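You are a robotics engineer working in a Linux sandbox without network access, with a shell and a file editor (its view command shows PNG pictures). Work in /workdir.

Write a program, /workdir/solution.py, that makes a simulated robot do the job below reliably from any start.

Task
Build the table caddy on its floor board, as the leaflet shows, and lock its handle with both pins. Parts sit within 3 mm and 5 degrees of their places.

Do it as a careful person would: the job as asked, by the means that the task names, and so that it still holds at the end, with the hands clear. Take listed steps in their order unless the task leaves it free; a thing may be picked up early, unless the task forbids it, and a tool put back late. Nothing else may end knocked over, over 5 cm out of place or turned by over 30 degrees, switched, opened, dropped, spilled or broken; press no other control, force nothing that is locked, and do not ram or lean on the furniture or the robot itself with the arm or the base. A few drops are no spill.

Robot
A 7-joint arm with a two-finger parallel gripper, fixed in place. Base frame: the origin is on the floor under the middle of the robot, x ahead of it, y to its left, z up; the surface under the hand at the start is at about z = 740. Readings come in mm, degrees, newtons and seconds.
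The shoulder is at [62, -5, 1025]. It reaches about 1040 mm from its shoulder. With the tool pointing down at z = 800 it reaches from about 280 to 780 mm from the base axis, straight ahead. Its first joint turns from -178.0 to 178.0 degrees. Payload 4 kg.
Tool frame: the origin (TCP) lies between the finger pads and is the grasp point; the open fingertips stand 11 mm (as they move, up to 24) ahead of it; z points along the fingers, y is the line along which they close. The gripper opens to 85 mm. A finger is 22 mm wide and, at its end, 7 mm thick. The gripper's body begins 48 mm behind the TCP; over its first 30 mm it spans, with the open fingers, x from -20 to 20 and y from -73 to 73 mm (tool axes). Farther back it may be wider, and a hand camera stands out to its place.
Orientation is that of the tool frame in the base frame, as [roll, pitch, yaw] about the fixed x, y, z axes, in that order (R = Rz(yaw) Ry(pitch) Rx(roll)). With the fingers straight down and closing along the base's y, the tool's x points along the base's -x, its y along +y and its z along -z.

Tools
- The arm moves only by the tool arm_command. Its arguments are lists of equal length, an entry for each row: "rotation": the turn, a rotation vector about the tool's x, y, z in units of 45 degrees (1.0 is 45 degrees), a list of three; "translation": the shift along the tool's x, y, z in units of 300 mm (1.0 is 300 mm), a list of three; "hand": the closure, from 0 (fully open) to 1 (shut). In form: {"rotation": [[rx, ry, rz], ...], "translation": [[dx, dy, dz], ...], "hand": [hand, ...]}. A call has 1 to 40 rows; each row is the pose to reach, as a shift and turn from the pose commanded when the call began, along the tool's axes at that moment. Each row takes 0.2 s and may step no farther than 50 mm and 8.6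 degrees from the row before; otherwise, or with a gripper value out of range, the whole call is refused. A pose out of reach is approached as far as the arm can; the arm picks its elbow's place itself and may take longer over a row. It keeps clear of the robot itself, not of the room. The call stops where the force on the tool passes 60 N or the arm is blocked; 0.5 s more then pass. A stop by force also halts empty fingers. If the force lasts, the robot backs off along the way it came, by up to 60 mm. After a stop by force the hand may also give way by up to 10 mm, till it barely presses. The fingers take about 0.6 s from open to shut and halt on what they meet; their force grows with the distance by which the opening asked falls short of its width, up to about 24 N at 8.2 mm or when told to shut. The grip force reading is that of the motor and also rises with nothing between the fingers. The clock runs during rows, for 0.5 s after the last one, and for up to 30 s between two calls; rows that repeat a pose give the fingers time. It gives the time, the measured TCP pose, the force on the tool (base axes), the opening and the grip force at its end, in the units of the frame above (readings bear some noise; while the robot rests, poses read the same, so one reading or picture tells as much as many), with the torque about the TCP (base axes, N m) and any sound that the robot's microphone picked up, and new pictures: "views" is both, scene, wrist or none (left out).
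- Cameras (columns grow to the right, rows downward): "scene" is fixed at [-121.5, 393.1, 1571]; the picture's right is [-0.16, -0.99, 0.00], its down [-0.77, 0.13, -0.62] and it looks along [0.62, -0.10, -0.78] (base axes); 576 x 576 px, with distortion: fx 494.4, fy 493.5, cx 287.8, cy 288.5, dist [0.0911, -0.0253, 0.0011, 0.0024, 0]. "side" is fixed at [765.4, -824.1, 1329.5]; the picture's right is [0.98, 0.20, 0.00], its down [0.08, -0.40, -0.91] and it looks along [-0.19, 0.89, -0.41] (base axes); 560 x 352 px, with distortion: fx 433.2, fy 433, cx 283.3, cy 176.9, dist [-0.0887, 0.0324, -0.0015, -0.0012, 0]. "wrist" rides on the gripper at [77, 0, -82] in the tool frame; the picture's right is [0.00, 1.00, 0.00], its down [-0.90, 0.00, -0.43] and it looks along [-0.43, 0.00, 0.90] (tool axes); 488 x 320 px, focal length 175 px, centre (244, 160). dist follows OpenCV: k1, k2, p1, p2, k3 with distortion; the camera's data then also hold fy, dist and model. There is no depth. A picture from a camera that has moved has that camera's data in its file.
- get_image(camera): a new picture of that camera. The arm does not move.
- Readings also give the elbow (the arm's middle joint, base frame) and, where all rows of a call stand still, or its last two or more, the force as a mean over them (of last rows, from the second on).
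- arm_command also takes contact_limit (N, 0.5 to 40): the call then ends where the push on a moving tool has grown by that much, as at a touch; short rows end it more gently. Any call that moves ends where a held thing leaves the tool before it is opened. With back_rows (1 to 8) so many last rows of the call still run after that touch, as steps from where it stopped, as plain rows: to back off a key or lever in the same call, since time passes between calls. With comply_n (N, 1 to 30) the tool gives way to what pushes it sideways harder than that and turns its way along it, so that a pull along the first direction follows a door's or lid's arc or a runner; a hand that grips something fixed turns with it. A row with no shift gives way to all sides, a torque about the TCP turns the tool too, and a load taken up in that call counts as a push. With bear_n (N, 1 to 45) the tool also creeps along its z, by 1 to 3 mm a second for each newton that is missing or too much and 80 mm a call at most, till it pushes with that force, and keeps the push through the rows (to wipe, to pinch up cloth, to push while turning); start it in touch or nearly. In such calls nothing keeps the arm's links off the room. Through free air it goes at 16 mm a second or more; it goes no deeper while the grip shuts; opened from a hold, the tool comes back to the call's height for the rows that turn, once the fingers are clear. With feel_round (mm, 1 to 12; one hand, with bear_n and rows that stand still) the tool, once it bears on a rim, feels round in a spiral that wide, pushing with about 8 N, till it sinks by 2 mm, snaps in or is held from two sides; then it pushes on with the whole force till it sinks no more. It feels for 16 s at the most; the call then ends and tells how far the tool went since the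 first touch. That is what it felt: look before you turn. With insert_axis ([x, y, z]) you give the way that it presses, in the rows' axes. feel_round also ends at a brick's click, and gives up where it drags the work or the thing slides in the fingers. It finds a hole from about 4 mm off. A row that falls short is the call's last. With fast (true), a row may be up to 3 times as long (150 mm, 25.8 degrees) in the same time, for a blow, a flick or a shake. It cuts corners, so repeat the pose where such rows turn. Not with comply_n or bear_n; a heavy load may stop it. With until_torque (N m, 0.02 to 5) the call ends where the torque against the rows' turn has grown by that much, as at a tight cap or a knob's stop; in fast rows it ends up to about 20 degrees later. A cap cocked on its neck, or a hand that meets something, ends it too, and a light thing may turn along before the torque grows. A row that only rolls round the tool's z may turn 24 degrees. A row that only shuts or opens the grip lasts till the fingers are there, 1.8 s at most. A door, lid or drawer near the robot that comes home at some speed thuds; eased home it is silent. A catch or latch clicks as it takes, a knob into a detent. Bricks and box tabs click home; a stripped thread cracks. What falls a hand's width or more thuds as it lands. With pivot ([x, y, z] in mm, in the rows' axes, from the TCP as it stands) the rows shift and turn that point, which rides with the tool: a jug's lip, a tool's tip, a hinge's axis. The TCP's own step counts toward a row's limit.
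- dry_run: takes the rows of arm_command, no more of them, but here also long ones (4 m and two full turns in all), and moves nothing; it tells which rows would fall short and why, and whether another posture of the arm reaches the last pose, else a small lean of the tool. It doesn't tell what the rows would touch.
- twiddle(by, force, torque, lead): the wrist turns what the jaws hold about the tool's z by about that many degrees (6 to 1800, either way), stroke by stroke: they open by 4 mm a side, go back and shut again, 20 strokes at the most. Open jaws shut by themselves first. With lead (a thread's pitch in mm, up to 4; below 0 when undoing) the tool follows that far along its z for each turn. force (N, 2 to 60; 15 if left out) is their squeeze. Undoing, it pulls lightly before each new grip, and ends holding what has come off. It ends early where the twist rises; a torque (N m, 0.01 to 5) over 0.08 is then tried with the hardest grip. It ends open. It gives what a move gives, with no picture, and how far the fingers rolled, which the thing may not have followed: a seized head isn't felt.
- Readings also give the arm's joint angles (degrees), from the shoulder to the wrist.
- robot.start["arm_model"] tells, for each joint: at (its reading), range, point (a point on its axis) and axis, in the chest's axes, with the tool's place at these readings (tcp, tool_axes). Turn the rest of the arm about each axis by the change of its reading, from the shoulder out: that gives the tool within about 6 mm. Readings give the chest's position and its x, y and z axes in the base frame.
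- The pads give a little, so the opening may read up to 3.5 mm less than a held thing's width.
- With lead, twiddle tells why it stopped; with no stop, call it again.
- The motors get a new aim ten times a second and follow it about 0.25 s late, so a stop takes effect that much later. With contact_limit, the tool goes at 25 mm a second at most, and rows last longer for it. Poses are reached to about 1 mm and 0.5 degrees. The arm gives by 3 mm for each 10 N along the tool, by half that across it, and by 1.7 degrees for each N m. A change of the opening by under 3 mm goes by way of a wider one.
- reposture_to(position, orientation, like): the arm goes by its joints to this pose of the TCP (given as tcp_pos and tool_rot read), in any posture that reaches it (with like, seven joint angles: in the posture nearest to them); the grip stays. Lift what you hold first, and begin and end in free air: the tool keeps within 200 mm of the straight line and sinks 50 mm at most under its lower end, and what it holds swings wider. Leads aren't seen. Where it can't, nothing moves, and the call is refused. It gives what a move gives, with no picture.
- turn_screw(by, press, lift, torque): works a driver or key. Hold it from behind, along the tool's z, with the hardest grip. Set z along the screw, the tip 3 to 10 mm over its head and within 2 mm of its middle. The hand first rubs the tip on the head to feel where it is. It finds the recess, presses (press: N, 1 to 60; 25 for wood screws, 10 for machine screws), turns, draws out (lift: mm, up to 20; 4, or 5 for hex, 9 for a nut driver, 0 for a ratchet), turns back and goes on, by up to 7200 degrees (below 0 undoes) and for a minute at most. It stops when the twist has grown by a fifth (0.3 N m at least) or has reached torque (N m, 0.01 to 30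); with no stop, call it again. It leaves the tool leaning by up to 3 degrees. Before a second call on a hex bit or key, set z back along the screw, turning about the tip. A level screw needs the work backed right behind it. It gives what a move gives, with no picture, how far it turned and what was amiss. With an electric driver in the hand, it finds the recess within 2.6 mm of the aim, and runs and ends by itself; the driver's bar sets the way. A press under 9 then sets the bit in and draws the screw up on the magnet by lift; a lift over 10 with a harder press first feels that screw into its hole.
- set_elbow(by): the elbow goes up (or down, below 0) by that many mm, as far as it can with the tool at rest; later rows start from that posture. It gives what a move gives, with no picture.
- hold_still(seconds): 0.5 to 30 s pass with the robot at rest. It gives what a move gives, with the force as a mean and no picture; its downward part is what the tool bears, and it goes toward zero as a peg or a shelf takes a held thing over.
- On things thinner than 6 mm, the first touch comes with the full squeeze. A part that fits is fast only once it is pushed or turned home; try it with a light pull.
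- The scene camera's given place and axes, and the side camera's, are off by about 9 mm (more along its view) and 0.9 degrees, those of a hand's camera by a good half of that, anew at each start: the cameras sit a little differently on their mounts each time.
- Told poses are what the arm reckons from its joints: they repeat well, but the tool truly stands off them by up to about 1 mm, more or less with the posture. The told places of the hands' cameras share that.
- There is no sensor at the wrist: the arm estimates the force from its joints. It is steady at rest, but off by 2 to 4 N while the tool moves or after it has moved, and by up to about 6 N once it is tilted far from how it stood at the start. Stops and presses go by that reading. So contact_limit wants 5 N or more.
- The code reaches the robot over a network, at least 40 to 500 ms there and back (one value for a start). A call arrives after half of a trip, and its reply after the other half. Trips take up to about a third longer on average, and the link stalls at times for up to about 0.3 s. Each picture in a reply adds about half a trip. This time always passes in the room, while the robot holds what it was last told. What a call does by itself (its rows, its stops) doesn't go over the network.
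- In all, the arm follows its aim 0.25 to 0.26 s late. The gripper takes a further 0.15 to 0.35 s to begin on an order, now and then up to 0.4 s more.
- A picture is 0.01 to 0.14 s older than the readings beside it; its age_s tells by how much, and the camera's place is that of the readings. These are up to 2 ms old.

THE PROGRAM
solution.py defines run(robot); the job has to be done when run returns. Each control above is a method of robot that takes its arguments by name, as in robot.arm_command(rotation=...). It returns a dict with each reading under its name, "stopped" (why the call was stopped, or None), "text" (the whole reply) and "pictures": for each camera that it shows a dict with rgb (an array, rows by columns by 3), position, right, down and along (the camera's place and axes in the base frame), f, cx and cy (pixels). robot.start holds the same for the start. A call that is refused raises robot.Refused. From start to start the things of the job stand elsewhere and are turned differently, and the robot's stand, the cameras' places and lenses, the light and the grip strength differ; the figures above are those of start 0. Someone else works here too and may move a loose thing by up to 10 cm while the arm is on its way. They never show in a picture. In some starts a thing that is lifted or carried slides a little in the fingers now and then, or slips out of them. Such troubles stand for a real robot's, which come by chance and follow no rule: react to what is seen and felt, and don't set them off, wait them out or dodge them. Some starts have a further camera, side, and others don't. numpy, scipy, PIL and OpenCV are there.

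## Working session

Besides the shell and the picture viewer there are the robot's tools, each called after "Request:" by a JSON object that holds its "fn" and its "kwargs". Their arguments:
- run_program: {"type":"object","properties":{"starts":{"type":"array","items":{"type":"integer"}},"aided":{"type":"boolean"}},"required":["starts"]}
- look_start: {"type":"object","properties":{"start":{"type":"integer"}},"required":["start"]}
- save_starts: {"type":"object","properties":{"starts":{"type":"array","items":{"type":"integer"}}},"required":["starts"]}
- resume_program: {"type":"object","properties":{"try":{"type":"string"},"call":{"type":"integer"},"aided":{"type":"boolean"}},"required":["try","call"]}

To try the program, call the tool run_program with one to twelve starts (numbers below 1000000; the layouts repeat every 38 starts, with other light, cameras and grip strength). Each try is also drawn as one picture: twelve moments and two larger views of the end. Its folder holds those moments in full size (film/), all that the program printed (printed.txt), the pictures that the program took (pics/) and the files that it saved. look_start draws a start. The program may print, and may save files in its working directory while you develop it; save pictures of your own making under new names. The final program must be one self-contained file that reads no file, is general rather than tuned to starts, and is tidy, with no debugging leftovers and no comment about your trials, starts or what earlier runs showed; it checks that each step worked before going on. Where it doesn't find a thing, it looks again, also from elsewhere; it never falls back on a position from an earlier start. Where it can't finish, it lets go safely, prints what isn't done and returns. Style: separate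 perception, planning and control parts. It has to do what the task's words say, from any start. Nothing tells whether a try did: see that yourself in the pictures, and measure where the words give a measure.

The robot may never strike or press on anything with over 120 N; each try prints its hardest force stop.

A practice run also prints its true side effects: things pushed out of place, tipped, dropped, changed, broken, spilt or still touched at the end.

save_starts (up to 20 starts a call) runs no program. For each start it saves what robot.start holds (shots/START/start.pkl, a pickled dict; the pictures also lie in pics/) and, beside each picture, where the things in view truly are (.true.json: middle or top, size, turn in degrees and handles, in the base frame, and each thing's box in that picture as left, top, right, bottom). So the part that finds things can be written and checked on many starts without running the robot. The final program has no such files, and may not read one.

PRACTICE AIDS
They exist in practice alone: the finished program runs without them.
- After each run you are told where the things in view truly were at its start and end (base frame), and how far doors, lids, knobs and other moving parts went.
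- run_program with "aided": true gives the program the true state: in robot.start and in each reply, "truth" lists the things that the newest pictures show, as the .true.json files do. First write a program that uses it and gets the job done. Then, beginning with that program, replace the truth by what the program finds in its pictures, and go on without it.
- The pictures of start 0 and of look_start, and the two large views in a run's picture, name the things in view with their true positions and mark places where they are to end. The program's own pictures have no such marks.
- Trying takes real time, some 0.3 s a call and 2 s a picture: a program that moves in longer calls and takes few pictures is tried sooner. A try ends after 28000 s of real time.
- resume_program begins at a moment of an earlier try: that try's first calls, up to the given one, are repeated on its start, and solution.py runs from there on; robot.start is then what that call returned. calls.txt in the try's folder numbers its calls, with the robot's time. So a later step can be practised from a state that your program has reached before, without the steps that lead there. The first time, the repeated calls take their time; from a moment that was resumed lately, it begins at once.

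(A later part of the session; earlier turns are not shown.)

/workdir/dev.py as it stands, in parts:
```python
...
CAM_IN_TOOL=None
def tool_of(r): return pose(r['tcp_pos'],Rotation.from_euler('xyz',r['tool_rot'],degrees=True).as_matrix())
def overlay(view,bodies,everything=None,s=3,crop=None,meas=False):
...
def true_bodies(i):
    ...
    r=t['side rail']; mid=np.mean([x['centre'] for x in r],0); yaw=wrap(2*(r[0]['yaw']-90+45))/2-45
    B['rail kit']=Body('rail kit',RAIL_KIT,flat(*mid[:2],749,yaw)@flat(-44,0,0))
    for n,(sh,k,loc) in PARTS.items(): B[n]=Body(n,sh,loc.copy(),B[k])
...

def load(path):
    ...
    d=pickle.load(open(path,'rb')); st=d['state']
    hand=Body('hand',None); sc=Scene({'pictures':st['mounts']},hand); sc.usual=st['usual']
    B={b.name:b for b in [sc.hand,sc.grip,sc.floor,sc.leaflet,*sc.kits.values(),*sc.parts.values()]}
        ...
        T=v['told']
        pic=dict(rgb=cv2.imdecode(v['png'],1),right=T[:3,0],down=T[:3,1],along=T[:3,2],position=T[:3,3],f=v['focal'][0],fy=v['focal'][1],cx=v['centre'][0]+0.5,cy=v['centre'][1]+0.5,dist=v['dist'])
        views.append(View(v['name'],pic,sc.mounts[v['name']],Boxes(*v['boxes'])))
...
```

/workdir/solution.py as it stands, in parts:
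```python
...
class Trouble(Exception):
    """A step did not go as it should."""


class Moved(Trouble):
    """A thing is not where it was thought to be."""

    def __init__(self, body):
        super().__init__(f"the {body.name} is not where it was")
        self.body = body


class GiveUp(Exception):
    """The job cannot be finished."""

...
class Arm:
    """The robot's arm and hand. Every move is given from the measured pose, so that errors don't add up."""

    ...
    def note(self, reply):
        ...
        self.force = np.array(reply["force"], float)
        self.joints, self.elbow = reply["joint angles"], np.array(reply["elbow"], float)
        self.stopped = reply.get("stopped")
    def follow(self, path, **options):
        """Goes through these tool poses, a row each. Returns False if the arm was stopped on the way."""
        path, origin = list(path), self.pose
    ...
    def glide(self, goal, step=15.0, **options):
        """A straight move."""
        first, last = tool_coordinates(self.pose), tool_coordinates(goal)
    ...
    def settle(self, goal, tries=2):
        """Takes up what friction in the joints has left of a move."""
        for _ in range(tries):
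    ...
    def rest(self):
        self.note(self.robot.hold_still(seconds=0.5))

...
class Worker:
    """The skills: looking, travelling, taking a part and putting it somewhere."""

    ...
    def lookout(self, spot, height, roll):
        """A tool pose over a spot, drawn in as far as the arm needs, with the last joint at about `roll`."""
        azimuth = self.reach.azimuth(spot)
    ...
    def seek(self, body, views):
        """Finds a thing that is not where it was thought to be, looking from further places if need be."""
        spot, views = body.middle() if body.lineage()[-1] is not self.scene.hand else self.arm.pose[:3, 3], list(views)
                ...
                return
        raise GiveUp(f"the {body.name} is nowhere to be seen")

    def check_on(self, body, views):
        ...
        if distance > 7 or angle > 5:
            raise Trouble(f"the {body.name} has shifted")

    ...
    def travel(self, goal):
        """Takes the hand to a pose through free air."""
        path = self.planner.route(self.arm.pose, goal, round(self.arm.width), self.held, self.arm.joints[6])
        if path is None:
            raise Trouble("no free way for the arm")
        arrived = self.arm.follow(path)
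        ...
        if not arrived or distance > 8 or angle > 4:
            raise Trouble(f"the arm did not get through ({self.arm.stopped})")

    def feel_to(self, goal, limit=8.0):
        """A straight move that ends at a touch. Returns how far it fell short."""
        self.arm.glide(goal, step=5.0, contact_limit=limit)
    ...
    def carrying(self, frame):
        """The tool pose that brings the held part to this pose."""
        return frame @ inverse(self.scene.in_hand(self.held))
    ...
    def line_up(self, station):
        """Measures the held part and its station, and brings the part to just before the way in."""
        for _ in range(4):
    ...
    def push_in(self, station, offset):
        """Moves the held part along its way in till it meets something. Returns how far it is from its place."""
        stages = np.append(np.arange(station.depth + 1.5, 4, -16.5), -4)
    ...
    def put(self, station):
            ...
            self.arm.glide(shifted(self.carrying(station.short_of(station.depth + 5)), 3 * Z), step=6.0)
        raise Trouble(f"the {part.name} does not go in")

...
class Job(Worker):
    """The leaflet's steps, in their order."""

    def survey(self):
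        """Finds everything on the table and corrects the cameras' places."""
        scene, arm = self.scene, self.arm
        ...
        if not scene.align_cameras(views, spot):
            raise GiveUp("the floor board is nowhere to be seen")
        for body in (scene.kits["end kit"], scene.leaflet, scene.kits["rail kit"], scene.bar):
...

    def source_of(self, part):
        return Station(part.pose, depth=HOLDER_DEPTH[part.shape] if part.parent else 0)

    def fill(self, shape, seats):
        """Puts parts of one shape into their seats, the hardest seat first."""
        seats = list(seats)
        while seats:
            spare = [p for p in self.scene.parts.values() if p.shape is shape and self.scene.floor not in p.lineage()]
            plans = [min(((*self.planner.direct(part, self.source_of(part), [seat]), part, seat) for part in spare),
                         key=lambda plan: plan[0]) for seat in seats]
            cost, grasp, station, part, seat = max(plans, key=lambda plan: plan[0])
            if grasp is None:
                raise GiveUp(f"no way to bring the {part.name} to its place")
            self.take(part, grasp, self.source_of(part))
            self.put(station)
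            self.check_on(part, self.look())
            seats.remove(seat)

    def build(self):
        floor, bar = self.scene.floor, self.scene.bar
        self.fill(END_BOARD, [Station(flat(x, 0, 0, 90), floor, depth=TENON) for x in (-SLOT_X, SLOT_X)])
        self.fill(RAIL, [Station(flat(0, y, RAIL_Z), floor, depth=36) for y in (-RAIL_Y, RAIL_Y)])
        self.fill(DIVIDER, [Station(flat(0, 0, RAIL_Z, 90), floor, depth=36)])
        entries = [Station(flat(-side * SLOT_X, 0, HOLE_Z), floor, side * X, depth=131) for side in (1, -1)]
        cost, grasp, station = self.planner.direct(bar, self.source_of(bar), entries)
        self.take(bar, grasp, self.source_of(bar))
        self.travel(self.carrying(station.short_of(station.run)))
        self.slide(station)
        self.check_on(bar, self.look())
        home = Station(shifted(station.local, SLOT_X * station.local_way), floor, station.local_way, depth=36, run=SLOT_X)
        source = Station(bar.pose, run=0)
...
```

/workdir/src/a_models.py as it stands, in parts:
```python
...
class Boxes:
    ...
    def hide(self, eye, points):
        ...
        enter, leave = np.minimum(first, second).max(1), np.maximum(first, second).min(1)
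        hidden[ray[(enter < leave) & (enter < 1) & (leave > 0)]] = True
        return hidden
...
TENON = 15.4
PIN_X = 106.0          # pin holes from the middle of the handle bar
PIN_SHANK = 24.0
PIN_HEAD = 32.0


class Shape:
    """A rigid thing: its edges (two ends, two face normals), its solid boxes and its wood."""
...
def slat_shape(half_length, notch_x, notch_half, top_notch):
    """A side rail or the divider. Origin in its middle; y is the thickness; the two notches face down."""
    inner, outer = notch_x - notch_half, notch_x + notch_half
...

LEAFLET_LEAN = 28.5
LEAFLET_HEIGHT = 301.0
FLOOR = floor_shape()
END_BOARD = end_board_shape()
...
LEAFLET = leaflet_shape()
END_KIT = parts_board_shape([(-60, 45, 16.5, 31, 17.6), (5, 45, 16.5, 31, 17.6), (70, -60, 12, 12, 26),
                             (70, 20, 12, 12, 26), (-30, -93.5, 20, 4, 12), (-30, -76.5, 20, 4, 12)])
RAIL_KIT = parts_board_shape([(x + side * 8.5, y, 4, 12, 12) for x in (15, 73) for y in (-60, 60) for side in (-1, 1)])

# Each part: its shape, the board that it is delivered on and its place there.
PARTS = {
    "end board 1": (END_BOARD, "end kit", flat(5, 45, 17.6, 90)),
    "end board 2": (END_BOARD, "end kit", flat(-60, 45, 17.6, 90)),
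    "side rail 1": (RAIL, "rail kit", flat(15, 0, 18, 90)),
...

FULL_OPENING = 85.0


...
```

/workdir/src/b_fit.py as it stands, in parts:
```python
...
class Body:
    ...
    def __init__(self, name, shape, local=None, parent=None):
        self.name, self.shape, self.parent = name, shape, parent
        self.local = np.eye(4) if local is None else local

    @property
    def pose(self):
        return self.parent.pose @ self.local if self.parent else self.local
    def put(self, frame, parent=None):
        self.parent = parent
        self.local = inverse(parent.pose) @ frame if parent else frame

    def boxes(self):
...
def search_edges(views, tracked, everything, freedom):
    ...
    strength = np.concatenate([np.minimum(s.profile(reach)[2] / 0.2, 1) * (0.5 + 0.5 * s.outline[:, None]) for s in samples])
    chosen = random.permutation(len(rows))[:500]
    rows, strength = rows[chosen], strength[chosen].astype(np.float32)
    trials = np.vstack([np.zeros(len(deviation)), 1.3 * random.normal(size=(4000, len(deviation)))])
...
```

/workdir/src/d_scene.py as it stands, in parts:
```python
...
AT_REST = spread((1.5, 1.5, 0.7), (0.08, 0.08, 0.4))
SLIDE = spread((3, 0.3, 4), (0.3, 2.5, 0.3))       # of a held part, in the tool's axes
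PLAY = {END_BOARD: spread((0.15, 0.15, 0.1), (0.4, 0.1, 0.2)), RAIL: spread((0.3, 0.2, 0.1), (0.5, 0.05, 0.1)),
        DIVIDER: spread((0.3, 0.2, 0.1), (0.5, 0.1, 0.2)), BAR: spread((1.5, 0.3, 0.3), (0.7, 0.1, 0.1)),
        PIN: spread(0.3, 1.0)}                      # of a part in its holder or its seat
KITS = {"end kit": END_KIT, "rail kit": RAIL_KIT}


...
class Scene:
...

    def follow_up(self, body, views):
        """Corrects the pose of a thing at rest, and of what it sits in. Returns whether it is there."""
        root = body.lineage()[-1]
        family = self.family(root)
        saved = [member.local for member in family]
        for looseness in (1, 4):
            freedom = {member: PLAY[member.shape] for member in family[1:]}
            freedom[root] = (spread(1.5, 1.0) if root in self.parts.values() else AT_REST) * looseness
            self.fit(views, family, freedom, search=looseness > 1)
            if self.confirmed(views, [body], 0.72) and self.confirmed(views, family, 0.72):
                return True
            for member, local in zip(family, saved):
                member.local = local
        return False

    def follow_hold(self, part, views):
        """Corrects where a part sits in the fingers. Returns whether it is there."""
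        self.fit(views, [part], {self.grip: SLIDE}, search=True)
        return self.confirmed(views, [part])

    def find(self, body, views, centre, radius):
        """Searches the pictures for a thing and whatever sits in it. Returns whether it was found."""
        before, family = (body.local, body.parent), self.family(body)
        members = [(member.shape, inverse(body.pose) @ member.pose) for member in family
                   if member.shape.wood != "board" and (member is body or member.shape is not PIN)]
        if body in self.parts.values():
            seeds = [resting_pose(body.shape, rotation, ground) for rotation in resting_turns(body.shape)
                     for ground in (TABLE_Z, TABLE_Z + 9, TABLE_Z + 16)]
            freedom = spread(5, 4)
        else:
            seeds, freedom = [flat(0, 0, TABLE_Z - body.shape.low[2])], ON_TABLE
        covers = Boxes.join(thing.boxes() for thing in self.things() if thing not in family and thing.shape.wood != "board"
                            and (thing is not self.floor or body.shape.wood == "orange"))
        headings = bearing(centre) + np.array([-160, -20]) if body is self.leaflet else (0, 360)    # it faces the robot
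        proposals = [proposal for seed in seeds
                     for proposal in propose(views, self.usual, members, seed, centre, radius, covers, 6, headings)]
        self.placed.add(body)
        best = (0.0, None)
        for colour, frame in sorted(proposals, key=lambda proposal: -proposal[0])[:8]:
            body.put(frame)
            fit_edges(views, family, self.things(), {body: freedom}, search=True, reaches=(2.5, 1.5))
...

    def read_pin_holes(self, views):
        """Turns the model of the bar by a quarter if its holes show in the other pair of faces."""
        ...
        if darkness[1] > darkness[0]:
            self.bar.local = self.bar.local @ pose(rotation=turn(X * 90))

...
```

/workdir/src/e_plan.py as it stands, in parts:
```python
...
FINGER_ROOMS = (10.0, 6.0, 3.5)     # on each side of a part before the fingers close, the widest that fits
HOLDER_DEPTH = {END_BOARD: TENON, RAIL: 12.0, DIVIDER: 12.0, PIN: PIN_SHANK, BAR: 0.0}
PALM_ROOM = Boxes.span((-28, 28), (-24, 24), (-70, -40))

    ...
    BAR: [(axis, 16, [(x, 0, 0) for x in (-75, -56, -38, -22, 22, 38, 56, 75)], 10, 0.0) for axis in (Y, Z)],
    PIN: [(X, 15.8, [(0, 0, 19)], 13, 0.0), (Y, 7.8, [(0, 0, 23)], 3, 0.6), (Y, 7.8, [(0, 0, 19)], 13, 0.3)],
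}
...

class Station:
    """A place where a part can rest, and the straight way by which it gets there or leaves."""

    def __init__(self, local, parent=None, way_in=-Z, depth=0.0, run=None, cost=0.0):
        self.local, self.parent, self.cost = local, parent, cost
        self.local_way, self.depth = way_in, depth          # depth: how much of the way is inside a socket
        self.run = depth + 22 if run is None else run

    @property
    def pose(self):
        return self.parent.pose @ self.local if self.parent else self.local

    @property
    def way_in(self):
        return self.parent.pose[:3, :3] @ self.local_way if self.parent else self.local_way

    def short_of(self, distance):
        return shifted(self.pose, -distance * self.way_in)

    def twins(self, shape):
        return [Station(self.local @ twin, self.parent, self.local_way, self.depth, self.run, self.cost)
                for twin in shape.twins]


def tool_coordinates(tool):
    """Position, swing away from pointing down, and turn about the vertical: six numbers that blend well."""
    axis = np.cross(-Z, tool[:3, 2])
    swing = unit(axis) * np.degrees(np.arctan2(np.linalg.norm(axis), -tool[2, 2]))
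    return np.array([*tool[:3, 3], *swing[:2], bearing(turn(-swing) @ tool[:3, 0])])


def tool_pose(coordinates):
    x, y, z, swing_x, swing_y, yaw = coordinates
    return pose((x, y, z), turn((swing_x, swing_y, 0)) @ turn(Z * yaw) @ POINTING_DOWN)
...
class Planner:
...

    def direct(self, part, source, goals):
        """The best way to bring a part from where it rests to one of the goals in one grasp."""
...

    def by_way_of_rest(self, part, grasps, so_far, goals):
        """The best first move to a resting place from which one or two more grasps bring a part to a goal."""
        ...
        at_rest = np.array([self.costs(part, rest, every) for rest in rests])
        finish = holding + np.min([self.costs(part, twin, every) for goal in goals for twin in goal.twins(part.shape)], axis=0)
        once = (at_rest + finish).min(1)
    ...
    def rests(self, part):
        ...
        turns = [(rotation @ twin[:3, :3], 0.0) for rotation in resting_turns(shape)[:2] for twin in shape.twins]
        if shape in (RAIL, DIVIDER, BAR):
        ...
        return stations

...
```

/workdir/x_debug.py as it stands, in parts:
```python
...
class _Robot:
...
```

```bash
cd /workdir && cp -r src src_v1 && python - <<'EOF'
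import re
def sub(path,old,new,count=1):
    s=open(path).read(); assert s.count(old)>=1,(path,old); open(path,'w').write(s.replace(old,new,count))
A='src/a_models.py'
sub(A,'''END_KIT = parts_board_shape([(-60, 45, 16.5, 31, 17.6), (5, 45, 16.5, 31, 17.6), (70, -60, 12, 12, 26),
                             (70, 20, 12, 12, 26), (-30, -93.5, 20, 4, 12), (-30, -76.5, 20, 4, 12)])
RAIL_KIT = parts_board_shape([(x + side * 8.5, y, 4, 12, 12) for x in (15, 73) for y in (-60, 60) for side in (-1, 1)])
''','''END_KIT = parts_board_shape([(-60, 45, 18.9, 33, 17.9), (5, 45, 18.9, 33, 17.9), (70, -60, 11.7, 11.7, 26),
                             (70, 20, 11.7, 11.7, 26), (-30, -93.8, 20, 4, 12), (-30, -76.2, 20, 4, 12)])
RAIL_KIT = parts_board_shape([(x + side * 8.8, y, 4, 12, 12) for x in (15, 73) for y in (-60, 60) for side in (-1, 1)])
KITS = {"end kit": END_KIT, "rail kit": RAIL_KIT}
''')
sub(A,'flat(5, 45, 17.6, 90)','flat(5, 45, 17.9, 90)'); sub(A,'flat(-60, 45, 17.6, 90)','flat(-60, 45, 17.9, 90)')
sub(A,'''FULL_OPENING = 85.0
''','''# Where the leaflet puts the parts: the pins in the handle bar's frame, the others in the floor board's.
SEATS = {
    END_BOARD: [flat(x, 0, 0, 90) for x in (-SLOT_X, SLOT_X)],
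    RAIL: [flat(0, y, RAIL_Z) for y in (-RAIL_Y, RAIL_Y)],
    DIVIDER: [flat(0, 0, RAIL_Z, 90)],
    BAR: [flat(0, 0, HOLE_Z)],
    PIN: [flat(x, 0, 8, 90) for x in (-PIN_X, PIN_X)],
}

FULL_OPENING = 85.0
''')
sub(A,'''LEAFLET_LEAN = 28.5
LEAFLET_HEIGHT = 301.0
FLOOR =''','FLOOR =')
sub(A,'''PIN_HEAD = 32.0
''','''PIN_HEAD = 32.0
LEAFLET_LEAN = 28.5
LEAFLET_HEIGHT = 301.0
''')
sub(A,'hidden[ray[(enter < leave) & (enter < 1) & (leave > 0)]] = True','hidden[ray[(enter < leave) & (enter < 1 - 0.5 / length[ray]) & (leave > 0)]] = True')
B='src/b_fit.py'
sub(B,'''        self.local = np.eye(4) if local is None else local

    @property''','''        self.local = np.eye(4) if local is None else local
        self.anchor = self.local        # where it was set down; its play in a socket is reckoned from there

    @property''')
sub(B,'''        self.local = inverse(parent.pose) @ frame if parent else frame
''','''        self.local = self.anchor = inverse(parent.pose) @ frame if parent else frame
''')
sub(B,'''    chosen = random.permutation(len(rows))[:500]
''','''    chosen = random.permutation(np.nonzero(np.linalg.norm(rows, axis=1) > 0.5)[0])[:500]
    if len(chosen) < 6:
        return
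''')
D='src/d_scene.py'
sub(D,'''KITS = {"end kit": END_KIT, "rail kit": RAIL_KIT}
''','''RACKING = spread(0.01, (1.5, 0.01, 0.01))          # of an end board while the handle bar is pushed through it
''')
sub(D,'''SLIDE = spread((3, 0.3, 4), (0.3, 2.5, 0.3))       # of a held part, in the tool's axes
''','''HELD = spread((0.8, 0.3, 0.8), (0.3, 0.7, 0.3))    # of a held part, in the tool's axes
SLID = spread((4, 0.3, 5), (0.3, 4, 0.3))
''')
s=open(D).read()
i=s.index('    def follow_up('); j=s.index('    def read_pin_holes')
s=s[:i]+'''    def follow_up(self, body, views):
        """Corrects the pose of a thing at rest, and of what it sits in. Returns whether it is there."""
        root, things = body.lineage()[-1], self.things()
        family = self.family(root)
        saved = [member.local for member in family]
        for looseness in (1, 4):
            for member in family[1:]:
                member.local = member.anchor
            own = (spread(1.5, 1.0) if root in self.parts.values() else AT_REST) * looseness
            if looseness > 1:
                search_edges(views, family, things, {root: own})
            for member in family[1:] if root is self.floor else []:
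                if member is self.bar:
                    search_edges(views, [member], things, {member: 2 * PLAY[BAR]})
                elif member.shape is END_BOARD and self.bar.parent is self.grip:
                    search_edges(views, [member], things, {member: RACKING})
            self.fit(views, family, {root: own, **{member: PLAY[member.shape] for member in family[1:]}})
            if self.confirmed(views, [body], 0.7) and self.confirmed(views, family, 0.72):
                self.bar.anchor = self.bar.local
                return True
            for member, local in zip(family, saved):
                member.local = local
        return False

    def follow_hold(self, part, views):
        """Corrects where a part sits in the fingers. Returns whether it is there."""
        before, corners = self.grip.local, part.boxes().corners()
        self.fit(views, [part], {self.grip: SLID}, search=True)
        if np.linalg.norm(part.boxes().corners() - corners, axis=1).max() < 2.5:
            self.grip.local = before
            self.fit(views, [part], {self.grip: HELD})
        if self.confirmed(views, [part]):
            return True
        self.grip.local = before
        return False

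    def seats(self, shape):
        """The leaflet's places for a shape, as (parent, pose in it)."""
        return [(self.bar if shape is PIN else self.floor, local) for local in SEATS[shape]]

    def holders(self, shape):
        """The places on the parts boards that hold a shape upright, as (parent, pose in it)."""
        places = [(self.kits[kit], local) for own, kit, local in PARTS.values() if own is shape]
        if shape in (RAIL, DIVIDER):
            on_end = [pose((0, 0, shape.high[0] - 17.9), turn(Y * angle)) for angle in (90, -90)]
            places += [(kit, local @ stand) for kit, local in self.holders(END_BOARD) for stand in on_end]
        return places

    def vacant(self, frame, part):
        """Whether no other part stands where this one would be."""
        others = Boxes.join(other.boxes() for other in self.things() if other is not part and other in self.parts.values())
        return part.shape.boxes.grown(-1.5).moved(frame).clearance(others) > 0

    def find(self, body, views, centre, radius):
        """Searches the pictures for a thing and whatever sits in it. Returns whether it was found."""
        before, family = (body.pose, body.parent), self.family(body)
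        self.placed.discard(body)
        body.put(body.pose)
        guesses = [(colour, frame, None) for colour, frame in self.by_colour(body, views, centre, radius)]
        if body in self.parts.values():
            guesses += [(0.5, parent.pose @ local, parent) for parent, local in self.holders(body.shape) + self.seats(body.shape)
                        if parent in self.things() and self.floor in parent.lineage() + [self.floor]
                        and self.vacant(parent.pose @ local, body)]
        self.placed.add(body)
        best = (0.0, *before)
        for colour, frame, parent in guesses:
            body.put(frame)
            freedom = ON_TABLE if body not in self.parts.values() else spread(2, 3) if parent else spread(5, 4)
            fit_edges(views, family, self.things(), {body: freedom}, search=True, reaches=(2.5, 1.5))
            share, tried = self.support(views, family)
            if share > (0.7 if parent else 0.55) and tried >= 20 and colour > 0.25 and share + 0.3 * colour > best[0]:
                best = (share + 0.3 * colour, body.pose, parent)
        body.put(*best[1:])
        if best[0] == 0:
            body.put(body.pose)
            self.placed.discard(body)
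        elif body is self.bar:
            self.read_pin_holes(views)
        return best[0] > 0

    def by_colour(self, body, views, centre, radius):
        """The likeliest places where a thing lies, with how well the colours fit there."""
        members = [(member.shape, inverse(body.pose) @ member.pose) for member in self.family(body)
                   if member.shape.wood != "board" and (member is body or member.shape is not PIN)]
        seeds = [flat(0, 0, TABLE_Z - body.shape.low[2])]
        if body in self.parts.values():
            seeds = [resting_pose(body.shape, rotation, ground) for rotation in resting_turns(body.shape)
                     for ground in (TABLE_Z, TABLE_Z + 9, TABLE_Z + 16)]
        covers = Boxes.join(thing.boxes() for thing in self.things()
                            if thing.shape.wood != "board" and (thing is not self.floor or body.shape.wood == "orange"))
        headings = bearing(centre) + np.array([-160, -20]) if body is self.leaflet else (0, 360)    # it faces the robot
        proposals = [proposal for seed in seeds if members
                     for proposal in propose(views, self.usual, members, seed, centre, radius, covers, 6, headings)]
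        return sorted(proposals, key=lambda proposal: -proposal[0])[:8]

    def locate(self, body, views, centre, radius):
        """Confirms a thing where it was, else finds it or what it sits in elsewhere. Returns whether it is known."""
        root = body.lineage()[-1]
        if root in self.placed and self.follow_up(body, views):
            return True
        if root is not body and not (root in self.placed and self.follow_up(root, views)):
            return self.find(root, views, centre, radius) and self.follow_up(body, views)
        return self.find(body, views, centre, radius)

'''+s[j:]
s=s.replace('''                        if parent in self.things() and self.floor in parent.lineage() + [self.floor]
                        and self.vacant(parent.pose @ local, body)]''','''                        if parent in self.things() and self.vacant(parent.pose @ local, body)]''')
s=s.replace('self.bar.local = self.bar.local @ pose(rotation=turn(X * 90))','self.bar.put(self.bar.pose @ pose(rotation=turn(X * 90)), self.bar.parent)')
open(D,'w').write(s)

E='src/e_plan.py'
sub(E,'''HOLDER_DEPTH = {END_BOARD: TENON, RAIL: 12.0, DIVIDER: 12.0, PIN: PIN_SHANK, BAR: 0.0}
''','''HOLDER_DEPTH = {END_BOARD: TENON, RAIL: 18.0, DIVIDER: 18.0, PIN: PIN_SHANK}
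SEAT_DEPTH = {END_BOARD: TENON, RAIL: 36.0, DIVIDER: 36.0, PIN: PIN_SHANK}
''')
sub(E,'''    PIN: [(X, 15.8, [(0, 0, 19)], 13, 0.0), (Y, 7.8, [(0, 0, 23)], 3, 0.6), (Y, 7.8, [(0, 0, 19)], 13, 0.3)],''',
'''    PIN: [(X, 15.8, [(0, 0, 19)], 13, 0.3), (X, 15.8, [(0, 0, 23)], 3, 0.0),
          (Y, 7.8, [(0, 0, 19)], 13, 0.3), (Y, 7.8, [(0, 0, 23)], 3, 0.0)],''')
s=open(E).read()
i=s.index('class Station:'); j=s.index('def tool_coordinates')
s=s[:i]+'''class Station:
    """A place where a part can rest, and the straight way by which it gets there or leaves.

    `depth` of the way's `run` lies inside a socket. The part starts on it tipped by the rotation vector `lean`.
    """

    def __init__(self, local, parent=None, way_in=-Z, depth=0.0, run=None, cost=0.0, lean=(0, 0, 0)):
        self.local, self.parent, self.cost = local, parent, cost
        self.local_way, self.depth, self.lean = way_in, depth, lean
        self.run = depth + 22 if run is None else run

    @property
    def frame(self):
        return self.parent.pose if self.parent else np.eye(4)

    @property
    def pose(self):
        return self.frame @ self.local

    @property
    def way_in(self):
        return self.frame[:3, :3] @ self.local_way

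    def short_of(self, distance):
        tipped = turn(np.multiply(self.lean, np.clip((distance - 6) / 10, 0, 1)))
        return self.frame @ pose(self.local[:3, 3] - distance * tipped @ self.local_way, tipped @ self.local[:3, :3])

    def twins(self, shape):
        return [Station(self.local @ twin, self.parent, self.local_way, self.depth, self.run, self.cost, self.lean)
                for twin in shape.twins]


'''+s[j:]
i=s.index('    def direct('); j=s.index('    def by_way_of_rest')
s=s[:i]+'''    def source_of(self, part):
        """Where a part rests now, with the way by which it comes free."""
        if part.parent is None:
            return Station(part.pose)
        if part.shape is BAR:
            return Station(part.pose, run=0)
        return Station(part.pose, depth=(SEAT_DEPTH if self.scene.floor in part.lineage() else HOLDER_DEPTH)[part.shape])

    def taking(self, part, grasp=None):
        """The grasps of a part and what it costs to take it with each; just the one it is held in, if given."""
        if grasp:
            return [grasp], np.zeros(1)
        grasps = grasps_of(part.shape)
        return grasps, np.array([grasp.cost for grasp in grasps]) + self.costs(part, self.source_of(part), grasps)

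    def next_move(self, parts, goals, grasp=None):
        """The (part, grasp, station) that fills the hardest of the goals, or else leads toward one by way of a rest.

        A goal is a list of stations that serve alike. Returns None if there is no such move.
        """
        ways = [(part, *self.taking(part, grasp)) for part in parts]
        goals = [[twin for station in goal for twin in station.twins(parts[0].shape)] for goal in goals]
        moves = [min(((*self.cheapest(*way, goal), way[0]) for way in ways), key=lambda move: move[0]) for goal in goals]
        moves = sorted((move for move in moves if move[1]), key=lambda move: -move[0])
        if not moves:
            moves = sorted(((*self.by_way_of_rest(*way, sum(goals, [])), way[0]) for way in ways), key=lambda move: move[0])
        _, grasp, station, part = moves[0]
        return (part, grasp, station) if grasp else None

'''+s[j:]
s=s.replace("np.min([self.costs(part, twin, every) for goal in goals for twin in goal.twins(part.shape)], axis=0)","np.min([self.costs(part, goal, every) for goal in goals], axis=0)")
i=s.index("        for name, (own_shape, kit, local) in PARTS.items():"); j=s.index("        return stations\n")
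s=s[:i]+'''        for kit, local in self.scene.holders(shape):
            if self.scene.vacant(kit.pose @ local, part):
                stations += Station(local, kit, depth=HOLDER_DEPTH[shape], cost=0.3).twins(shape)
'''+s[j:]
s=s.replace("if shape in (RAIL, DIVIDER, BAR):\n            turns +=","if shape is BAR:\n            turns +=")
open(E,'w').write(s)
EOF
cat > src/f_control.py <<'EOF'
# ======================================================================================
# Control
# ======================================================================================

class Trouble(Exception):
    """A step did not go as it should."""


class Moved(Trouble):
    """A thing is not where it was thought to be."""

    def __init__(self, body):
        super().__init__(f"the {body.name} is not where it was")
        self.body = body


class GiveUp(Exception):
    """The job cannot be finished."""


LOOKOUT_Z = 1060.0
RETRY_OFFSETS = [(0, 0), (0, 0), (1.2, 0), (-1.2, 0), (0, 1.2), (0, -1.2), (2.4, 0), (-2.4, 0)]


class Arm:
    """The robot's arm and hand. Every move is given from the measured pose, so that errors don't add up."""

    def __init__(self, robot):
        self.robot, self.closure, self.hand = robot, 0.0, Body("hand", None)
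        self.note(robot.start)

    def note(self, reply):
        self.pose = pose(reply["tcp_pos"], Rotation.from_euler("xyz", reply["tool_rot"], degrees=True).as_matrix())
        self.hand.local = self.pose
        self.width = float(np.clip(reply["width"], 0, FULL_OPENING))
        self.joints, self.elbow = reply["joint angles"], np.array(reply["elbow"], float)
        self.stopped = reply.get("stopped")

    def call(self, control, **arguments):
        try:
            self.note(getattr(self.robot, control)(**arguments))
        except self.robot.Refused as refusal:
            raise Trouble(f"the robot refused a move: {refusal}") from refusal

    def follow(self, path, **options):
        """Goes through these tool poses, a row each. Returns False if the arm was stopped on the way."""
        path, origin = list(path), self.pose
        while path:
            rows = [inverse(origin) @ tool for tool in path[:40]]
            turns = [turn_vector(row[:3, :3]) for row in rows]
            count = next((i for i, vector in enumerate(turns) if np.linalg.norm(vector) > 165), len(rows))
            self.call("arm_command", rotation=[(vector / 45).tolist() for vector in turns[:count]],
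                      translation=[(row[:3, 3] / 300).tolist() for row in rows[:count]],
                      hand=[self.closure] * count, views="none", **options)
            if self.stopped:
                return False
            origin, path = path[count - 1], path[count:]
        return True

    def glide(self, goal, step=15.0, **options):
        """A straight move."""
        first, last = tool_coordinates(self.pose), tool_coordinates(goal)
        last[5] = first[5] + wrap(last[5] - first[5])
        return self.follow(smooth_path([first, last], step, 4.0), **options)

    def settle(self, goal, tries=2):
        """Takes up what friction in the joints has left of a move."""
        for _ in range(tries):
            distance, angle = gap(self.pose, goal)
            if distance > 0.35 or angle > 0.15:
                self.glide(goal)

    def set_opening(self, width):
        widths, closures = (0, 8.3, 17.3, 25.3, 41.9, 67.8, FULL_OPENING), (1, 0.9, 0.8, 0.7, 0.5, 0.2, 0)
        self.closure = float(np.interp(width, widths, closures))
        self.follow([self.pose] * 3)

    def rest(self):
        self.call("hold_still", seconds=0.5)

    def picture(self, camera):
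        return self.robot.get_image(camera=camera)["pictures"][camera]


class Worker:
    """The skills: looking, travelling, taking a part and putting it somewhere."""

    def __init__(self, robot):
        self.arm, self.reach = Arm(robot), Reach(robot.start)
        self.scene = Scene(robot.start, self.arm.hand)
        self.planner = Planner(self.scene, self.reach)
        self.held, self.grasp = None, None

    # ---- looking

    def view(self, name, picture):
        tool = self.arm.pose
        boxes = hand_boxes(round(self.arm.width)).grown(1.5).moved(tool)
        if name == "wrist":
            eye = np.array([picture["position"]], float)
            boxes = boxes.subset([boxes.subset(i).distance_to(eye)[0] > 8 for i in range(len(boxes.centre))])
        else:
            ends = (apply(tool, -self.reach.hand * Z), self.reach.shoulder)
            boxes = Boxes.join([boxes] + [Boxes.beam(end, self.arm.elbow, Z, 55, 55, 45) for end in ends])
        return self.scene.view(name, picture, boxes)

    def look(self, cameras=("wrist", "scene")):
        self.arm.rest()
        self.check_hold()
        return [self.view(name, self.arm.picture(name)) for name in cameras]

    def lookout(self, spot, height, roll):
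        """A tool pose over a spot, drawn in as far as the arm needs, with the last joint at about `roll`."""
        azimuth = self.reach.azimuth(spot)
        radius = max(np.linalg.norm(spot[:2] - self.reach.shoulder[:2]), 340)
        while True:
            tool = pose(self.reach.polar(radius, azimuth, height), turn(Z * (azimuth + roll)) @ POINTING_DOWN)
            if self.reach.judge(tool[None])[0][0] > 35 or radius < 340:
                return tool
            radius -= 15

    def look_from_above(self, spot, roll):
        hanging = apply(self.scene.in_hand(self.held), self.held.shape.corners)[:, 2].max() if self.held else 0
        self.travel(self.lookout(spot, LOOKOUT_Z + max(0, hanging - 70), roll))
        return self.look(self.scene.mounts)

    def seek(self, body, views=()):
        """Finds a thing that is not where it was thought to be, looking from further places if need be."""
        spot, side = body.middle(), np.sign(self.arm.joints[6])
        near_views = [view for view in views if view.name == "wrist"]
        for swing, roll in ((0, 60), (0, 150), (0, -60), (-22, -140), (22, -90), (-40, 0), (40, 90)):
            try:
                fresh = self.look_from_above(apply(flat(0, 0, 0, swing), spot), roll * side)
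            except Moved:
                raise
            except Trouble:
                continue
            if near_views and self.scene.locate(body, near_views + fresh, spot, 240 if swing == 0 else 520):
                return
            near_views += [view for view in fresh if view.name == "wrist"]
        raise GiveUp(f"the {body.name} is nowhere to be seen")

    def check_on(self, body, views):
        """Makes sure that a thing at rest is where it is thought to be."""
        before = body.pose
        if not self.scene.follow_up(body, views):
            raise Moved(body)
        distance, angle = gap(before, body.pose)
        if distance > 9 or angle > 5:
            raise Trouble(f"the {body.name} has shifted")

    def check_hold(self):
        """Notices a part that has left the fingers."""
        if self.held and abs(self.arm.width - self.grasp.width) > 2.5:
            part, self.held = self.held, None
            part.put(part.pose)
            self.scene.placed.discard(part)
            self.arm.set_opening(self.grasp.width + 2 * FINGER_ROOMS[-1])
            self.arm.glide(self.arm.pose @ pose(-self.grasp.standoff * Z), step=10.0)
            raise Moved(part)

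    # ---- moving

    def travel(self, goal):
        """Takes the hand to a pose through free air."""
        path = self.planner.route(self.arm.pose, goal, round(self.arm.width), self.held, self.arm.joints[6])
        if path is None:
            raise Trouble("no free way for the arm")
        arrived = self.arm.follow(path)
        self.check_hold()
        distance, angle = gap(self.arm.pose, goal)
        if not arrived or distance > 8 or angle > 4:
            raise Trouble(f"the arm did not get through ({self.arm.stopped})")

    def ease_to(self, goal):
        """A slow, straight move."""
        self.arm.glide(goal, step=6.0)
        self.check_hold()

    def feel_to(self, goal, limit=8.0):
        """A straight move that ends at a touch. Returns how far it fell short."""
        self.arm.glide(goal, step=5.0, contact_limit=limit)
        self.check_hold()
        return gap(self.arm.pose, goal)[0]

    def carrying(self, frame):
        """The tool pose that brings the held part to this pose."""
        return frame @ inverse(self.scene.in_hand(self.held))

    # ---- taking and putting

    def take(self, part, grasp):
        arm, scene, source = self.arm, self.scene, self.planner.source_of(part)
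        opening = self.planner.opening(part.pose @ grasp.tool, grasp, self.planner.obstacles(part))[0]
        arm.set_opening(opening)
        self.travel(part.pose @ grasp.tool @ pose(-grasp.standoff * Z))
        self.check_on(part, self.look())
        tool = part.pose @ grasp.tool
        arm.glide(tool @ pose((8 - grasp.standoff) * Z))
        if self.feel_to(tool @ pose(-8 * Z)) > 3 or self.feel_to(tool) > 3:
            arm.glide(tool @ pose(-grasp.standoff * Z))
            raise Moved(part)
        arm.settle(tool)
        miss = inverse(tool) @ arm.pose
        arm.set_opening(0)
        if abs(arm.width - grasp.width) > 2:
            arm.set_opening(opening)
            arm.glide(tool @ pose(-grasp.standoff * Z))
            raise Moved(part)
        unmoved = pose(miss[:3, 3] * (1, 0, 1), turn(turn_vector(miss[:3, :3]) * Y))    # the pads centre the part
        scene.grip.local, part.parent, part.local = np.eye(4), scene.grip, inverse(grasp.tool @ unmoved)
        self.held, self.grasp = part, grasp
        if source.run:
            self.ease_to(shifted(arm.pose, -source.run * source.way_in))

    def measure_hold(self, views):
        """Corrects where the held part sits in the fingers; one that has slid far wants a new plan."""
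        part = self.held
        if not self.scene.follow_hold(part, views):
            raise Trouble(f"the {part.name} is not seen where it should be in the fingers")
        tool = inverse(self.scene.in_hand(part))
        distance, angle = gap(tool, self.grasp.tool)
        if distance > 4 or angle > 4:
            self.grasp = Grasp(part.shape, tool, self.grasp.width)
            raise Trouble(f"the {part.name} has slid in the fingers")

    def line_up(self, station):
        """Measures the held part and its station, and brings the part to just before the way in."""
        for _ in range(4):
            views = self.look()
            self.measure_hold(views)
            if station.parent:
                self.check_on(station.parent, views)
            goal = self.carrying(station.short_of(station.depth + 5))
            distance, angle = gap(self.arm.pose, goal)
            self.ease_to(goal)
            if distance < 2 and angle < 0.8:
                return

    def push_in(self, station, offset):
        """Moves the held part along its way in till it meets something. Returns how far it is from its place."""
        stages = np.arange(station.depth + 1.5, 4, -9.0 if np.any(station.lean) else -16.5)
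        for distance in np.append(stages, -4):
            goal = shifted(self.carrying(station.short_of(distance)), offset)
            if self.feel_to(goal, 9.0) > 3 and distance > 0:
                break
            if distance > station.depth:
                self.arm.settle(goal)
        return (station.pose - self.held.pose)[:3, 3] @ station.way_in

    def put(self, station):
        """Lowers the held part into a station and lets go of it there."""
        part = self.held
        self.travel(self.carrying(station.short_of(station.run)))
        for x, y in RETRY_OFFSETS:
            self.line_up(station)
            if self.push_in(station, station.pose[:3, :3] @ (x, y, 0)) < 2.0:
                return self.let_go(station)
            self.ease_to(self.carrying(station.short_of(station.depth + 8)))
        raise Trouble(f"the {part.name} does not go in")

    def enter_hole(self, station):
        """Brings the tip of the held bar into an end board. A miss shows as the light caddy gives way."""
        floor = station.parent
        for across, up in RETRY_OFFSETS[:6]:
            self.line_up(station)
            before, offset = floor.pose, floor.pose[:3, :3] @ (0, across, up)
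            tools = [shifted(self.carrying(station.short_of(station.depth + way)), offset) for way in (1.5, -14, 8)]
            self.ease_to(tools[0])
            self.arm.settle(tools[0])
            entered = self.feel_to(tools[1], 7.0) < 3 and self.scene.follow_up(floor, self.look())
            if entered and gap(before, floor.pose)[0] < 3:
                return
            self.ease_to(tools[2])
        raise Trouble("the handle bar does not go into its hole")

    def slide(self, station):
        """Pushes the held bar on along its length to a station."""
        distance = (station.pose - self.held.pose)[:3, 3] @ station.way_in
        for left in np.linspace(distance, 0, 2 + int(abs(distance) / 40))[1:]:
            self.feel_to(self.carrying(station.short_of(left)), 7.0)

    def rock(self, station):
        """The end boards lean with the bar that rubs in them: ever shorter strokes leave them upright round it."""
        strokes = [0] + [reach * (-1) ** i for i, reach in enumerate(np.arange(9.0, 1.5, -0.8))] + [0, 0]
        self.arm.follow(self.carrying(station.short_of(-way))
                        for way in np.interp(np.arange(0, len(strokes) - 1, 0.2), range(len(strokes)), strokes))
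        self.check_hold()
        self.arm.settle(self.carrying(station.pose))

    def let_go(self, station):
        part, self.held = self.held, None
        tool = self.arm.pose
        part.put(station.pose, station.parent)
        self.scene.placed.add(part)
        self.arm.set_opening(self.planner.opening(tool, self.grasp, self.planner.obstacles(part))[0])
        self.arm.glide(tool @ pose(-self.grasp.standoff * Z), step=10.0)
        self.check_on(part, self.look())


EOF
cat > src/g_job.py <<'EOF'
# ======================================================================================
# The job
# ======================================================================================

STEPS = {END_BOARD: "both end boards", RAIL: "both side rails", DIVIDER: "the divider", BAR: "the handle bar",
         PIN: "both pins"}
MOST_SETBACKS = 25
MOST_MOVES = 60


class Job(Worker):
    """The leaflet's steps, in their order."""

    def __init__(self, robot):
        super().__init__(robot)
        self.first_views = [self.view(name, picture) for name, picture in robot.start["pictures"].items()]
        self.centrings = 0

    # ---- finding things

    def survey(self):
        """Finds everything on the table and corrects the cameras' places."""
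        scene, arm = self.scene, self.arm
        camera = next(view for view in self.first_views if view.name == "scene").pose
        spot = apply(camera, Z * (TABLE_Z - camera[2, 3]) / camera[2, 2])
        seed = flat(0, 0, TABLE_Z - FLOOR.low[2])
        spot = propose(self.first_views, scene.usual, [(FLOOR, np.eye(4))], seed, spot, 450, Boxes.join([]), 1)[0][1][:3, 3]
        arm.glide(shifted(arm.pose, max(0, LOOKOUT_Z - arm.pose[2, 3]) * Z), step=30)
        self.straighten_arm()
        side = np.sign(arm.joints[6])
        for scale in (1.0, 0.8, 1.15):
            views = []
            for swing, roll, inward in ((0, 150, 0.9), (-8, 70, 1), (8, -70, 1)):
                views += self.look_from_above(apply(flat(0, 0, 0, swing * side), spot) * inward * scale, roll * side)
            if scene.align_cameras(views, spot):
                break
            side = -side
        else:
            raise GiveUp("the floor board is nowhere to be seen")
        for body in (scene.kits["end kit"], scene.leaflet, scene.kits["rail kit"], scene.bar):
            if not scene.find(body, views, scene.floor.middle(), 520):
                body.put(scene.floor.pose)
                self.seek(body, views)
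            scene.calibrate(views)
        for roll in (-140, -50, 45, 140):
            with contextlib.suppress(Trouble):
                self.travel(self.lookout(scene.floor.middle(), 900, roll * side))
                views += self.look(["wrist"])
        scene.calibrate(views)

    def straighten_arm(self):
        """Brings the arm into the elbow-up posture that the planner reckons with."""
        joints = self.arm.joints
        if joints[1] < 0 or abs(joints[4]) > 45:
            azimuth = self.reach.azimuth(self.arm.pose[:3, 3])
            self.arm.call("reposture_to", position=self.arm.pose[:3, 3].tolist(), orientation=[180, 0, azimuth + 120],
                          like=[azimuth, 20, 0, 80, 0, 80, 120])

    # ---- what is done and what is not

    def sitter(self, shape, parent, local):
        """The part that sits in a seat, if any."""
        for part in self.scene.parts.values():
            if part.shape is shape and part.parent is parent:
                gaps = [gap(part.local @ twin, local) for twin in shape.twins]
                if any(distance < 3 and angle < 5 for distance, angle in gaps):
                    return part
        return None

    def open_seats(self, shape):
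        return [seat for seat in self.scene.seats(shape) if not self.sitter(shape, *seat)]

    def spare(self, shape):
        seated = [self.sitter(shape, *seat) for seat in self.scene.seats(shape)]
        return [part for part in self.scene.parts.values() if part.shape is shape and part not in seated]

    def undone(self):
        return [shape for shape in STEPS if self.open_seats(shape)]

    # ---- the steps

    def fetch(self, parts, goals):
        """Gets one of the parts into the hand. Returns the station that it is to be brought to."""
        move = self.planner.next_move([self.held] if self.held else parts, goals, self.grasp if self.held else None)
        if move is None:
            raise Trouble(f"no way to bring the {parts[0].name} to its place")
        if not self.held:
            self.take(*move[:2])
        return move[2]

    def fit_part(self, shape):
        """Puts an end board, a slat or a pin in from above. A pin leans away from the end board till it is past it."""
        goals = [[Station(local, parent, depth=SEAT_DEPTH[shape], lean=Y * 5 * np.sign(local[0, 3]) * (shape is PIN))]
                 for parent, local in self.open_seats(shape)]
        self.put(self.fetch(self.spare(shape), goals))

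    def start_handle(self):
        """Pushes the bar through one end board till it is balanced there."""
        floor, bar = self.scene.floor, self.scene.bar
        entries = [Station(flat(side * (3 - SLOT_X), 0, HOLE_Z), floor, side * X, depth=134) for side in (1, -1)]
        station = self.fetch([bar], [entries])
        if station.parent is not floor:
            return self.put(station)
        self.travel(self.carrying(station.short_of(station.run)))
        self.enter_hole(station)
        self.slide(station)
        self.let_go(station)

    def finish_handle(self):
        """Takes the bar between the end boards and pushes it through the other one, or just to the middle."""
        floor, bar = self.scene.floor, self.scene.bar
        offset, begin = bar.local[0, 3], Station(bar.local, floor)
        level = min((SEATS[BAR][0] @ twin for twin in BAR.twins), key=lambda seat: gap(seat, bar.local)[1])
        home = Station(level, floor, -np.sign(offset) * X, depth=36, run=abs(offset))
        grasp = self.planner.cheapest(bar, *self.planner.taking(bar), [home])[1]
        if grasp is None:
            raise Trouble("no way to push the handle bar through")
        self.take(bar, grasp)
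        try:
            if abs(offset) > 25:
                self.enter_hole(home)
            else:
                self.centrings += 1
                self.measure_hold(self.look())
        except Trouble:
            if self.held:
                self.ease_to(self.carrying(begin.pose))
                self.let_go(begin)
            raise
        self.slide(home)
        self.scene.follow_up(floor, self.look())
        self.rock(home)
        self.let_go(home)

    def next_step(self):
        """Does the next move that the leaflet asks for. Returns False if there is none."""
        bar, undone = self.scene.bar, self.undone()
        if not undone:
            return False
        off_centre = undone[0] is PIN and len(self.open_seats(PIN)) == 2 and abs(bar.local[0, 3]) > 1.3
        if off_centre and not self.held and self.centrings < 2:
            self.finish_handle()
        elif undone[0] is not BAR:
            self.fit_part(undone[0])
        elif bar.parent is self.scene.floor:
            self.finish_handle()
        else:
            self.start_handle()
        return True

    def inspect(self):
        """Checks each part of the caddy from above, with the hand well clear."""
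        floor, side = self.scene.floor, np.sign(self.arm.joints[6])
        views = self.look_from_above(floor.middle(), 80 * side) + self.look_from_above(floor.middle(), -80 * side)
        for part in self.scene.parts.values():
            if not self.scene.confirmed(views, [part]) or part.shape is END_BOARD:
                self.check_on(part, views)

    def recover(self, trouble):
        """Finds again whatever has moved or is lost, and gets the hand out into the open."""
        scene = self.scene
        lost = [body for body in (scene.floor, *scene.parts.values()) if body not in scene.things()]
        if isinstance(trouble, Moved) and trouble.body not in lost:
            lost.append(trouble.body)
        for body in lost:
            self.seek(body)

    def build(self):
        trouble, setbacks = None, 0
        for _ in range(MOST_MOVES):
            try:
                if trouble:
                    self.recover(trouble)
                    trouble = None
                if not self.next_step():
                    self.inspect()
                    if not self.undone():
                        return
            except Trouble as setback:
                trouble, setbacks = setback, setbacks + 1
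                if setbacks > MOST_SETBACKS:
                    break
        raise GiveUp(str(trouble or "the parts do not stay in their places"))

    def stand_down(self):
        """Sets down whatever is held and takes the hand away."""
        with contextlib.suppress(Trouble):
            if self.held:
                rest = self.planner.cheapest(self.held, [self.grasp], np.zeros(1), self.planner.rests(self.held))[2]
                if rest:
                    self.put(rest)
        with contextlib.suppress(Trouble):
            if self.held:
                self.feel_to(shifted(self.arm.pose, (TABLE_Z - self.arm.pose[2, 3]) * Z), 6.0)
                self.let_go(Station(self.held.pose))
        with contextlib.suppress(Trouble):
            self.travel(self.lookout(self.arm.pose[:3, 3], LOOKOUT_Z, 0))


def run(robot):
    job = Job(robot)
    try:
        job.survey()
        job.build()
        print("The caddy is built and its handle is locked with both pins.")
    except (GiveUp, Trouble) as reason:
        job.stand_down()
        print(f"Stopped: {reason}. Not fitted: {', '.join(STEPS[shape] for shape in job.undone()) or 'nothing'}.")
EOF
python - <<'EOF'
s=open('/workdir/x_debug.py').read()
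s=s.replace("lambda s,part,g,src:_p('TAKE'","lambda s,part,g:_p('TAKE'")
s=s.replace("_wrap(Worker,'slide',lambda s,st:_p('SLIDE',_p6(st.local),_desc(s,s.grasp,st.pose)))","_wrap(Worker,'enter_hole',lambda s,st:_p('ENTER',_p6(st.local),_desc(s,s.grasp,st.pose)))\n_wrap(Worker,'seek',lambda s,b,*a:_p('SEEK',b.name,b.middle()))\n_wrap(Job,'inspect',lambda s:_p('INSPECT'),lambda s,x,r:_p('  ',{n:np.round(_p6(p.local),1).tolist() for n,p in s.scene.parts.items()}))")
s=s.replace("_p('follow_up',b.name,r,'moved',_p6(inverse(x)@b.pose),","_p('follow_up',b.name,r,'moved',_p6(inverse(x)@b.pose),f'barx {s.bar.local[0,3]:.1f}' if s.bar.parent is s.floor else '',")
s=s.replace("if k!='get_image':","if k!='get_image':\n                _D['last']=rep")
s=s.replace("_p('cpu',time.process_time()-t)","_p('cpu',time.process_time()-t); print('troubles:',_D.get('tr',[]),'t',_D['t'])")
s=s.replace("_p('TROUBLE',*a)","_p('TROUBLE',*a); _D.setdefault('tr',[]).append(f\"{_D['calls']}:{a[0][:45]}\")")
open('/workdir/x_debug.py','w').write(s)
EOF
python build.py x_debug.py && cat > t12.py <<'EOF'
exec(open('dev.py').read())
for f in ['d034_up','d102_up','d174_up','d248_up','d284_up','d292_up','d298_up']:
    sc,views,d=load(f'runs/008_start0/{f}.pkl')
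    for b in sc.B.values(): b.anchor=b.local
    views=[v for v in views if v.name!='side']; b=sc.B[d['extra']]; t=time.time()
    print(f,b.name,sc.follow_up(b,views),[sc.support([v],[b]) for v in views],sc.bar.local[0,3],time.time()-t)
EOF
python t12.py
```

```text
1878 lines
d034_up end board 1 True [(np.float64(0.9122807017543859), np.int64(57)), (np.float64(0.9193548387096774), np.int64(62))] 686.1418466088408 0.09337162971496582
d102_up side rail 1 True [(np.float64(0.9230061581260279), np.int64(57)), (np.float64(0.9862068965517241), np.int64(145))] 686.1418466088408 0.05006861686706543
d174_up divider True [(np.float64(0.8947368421052632), np.int64(19)), (np.float64(0.9976505377353766), np.int64(78))] 686.1418466088408 0.04951810836791992
d248_up handle bar True [(np.float64(0.969447829506614), np.int64(88)), (np.float64(1.0), np.int64(96))] -93.30905059625627 0.10176730155944824
d284_up floor board True [(np.float64(0.9285714285714286), np.int64(84)), (np.float64(0.9960283866295447), np.int64(26))] -55.99775068156134 0.10481524467468262
d292_up handle bar True [(np.float64(0.9871794871794872), np.int64(78)), (np.float64(0.9962716353567023), np.int64(76))] -2.888415079884858 0.1004486083984375
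d298_up pin 2 True [(np.float64(1.0), np.int64(10)), (np.float64(1.0), np.int64(23))] 2.391244346259717 0.042824506759643555
```

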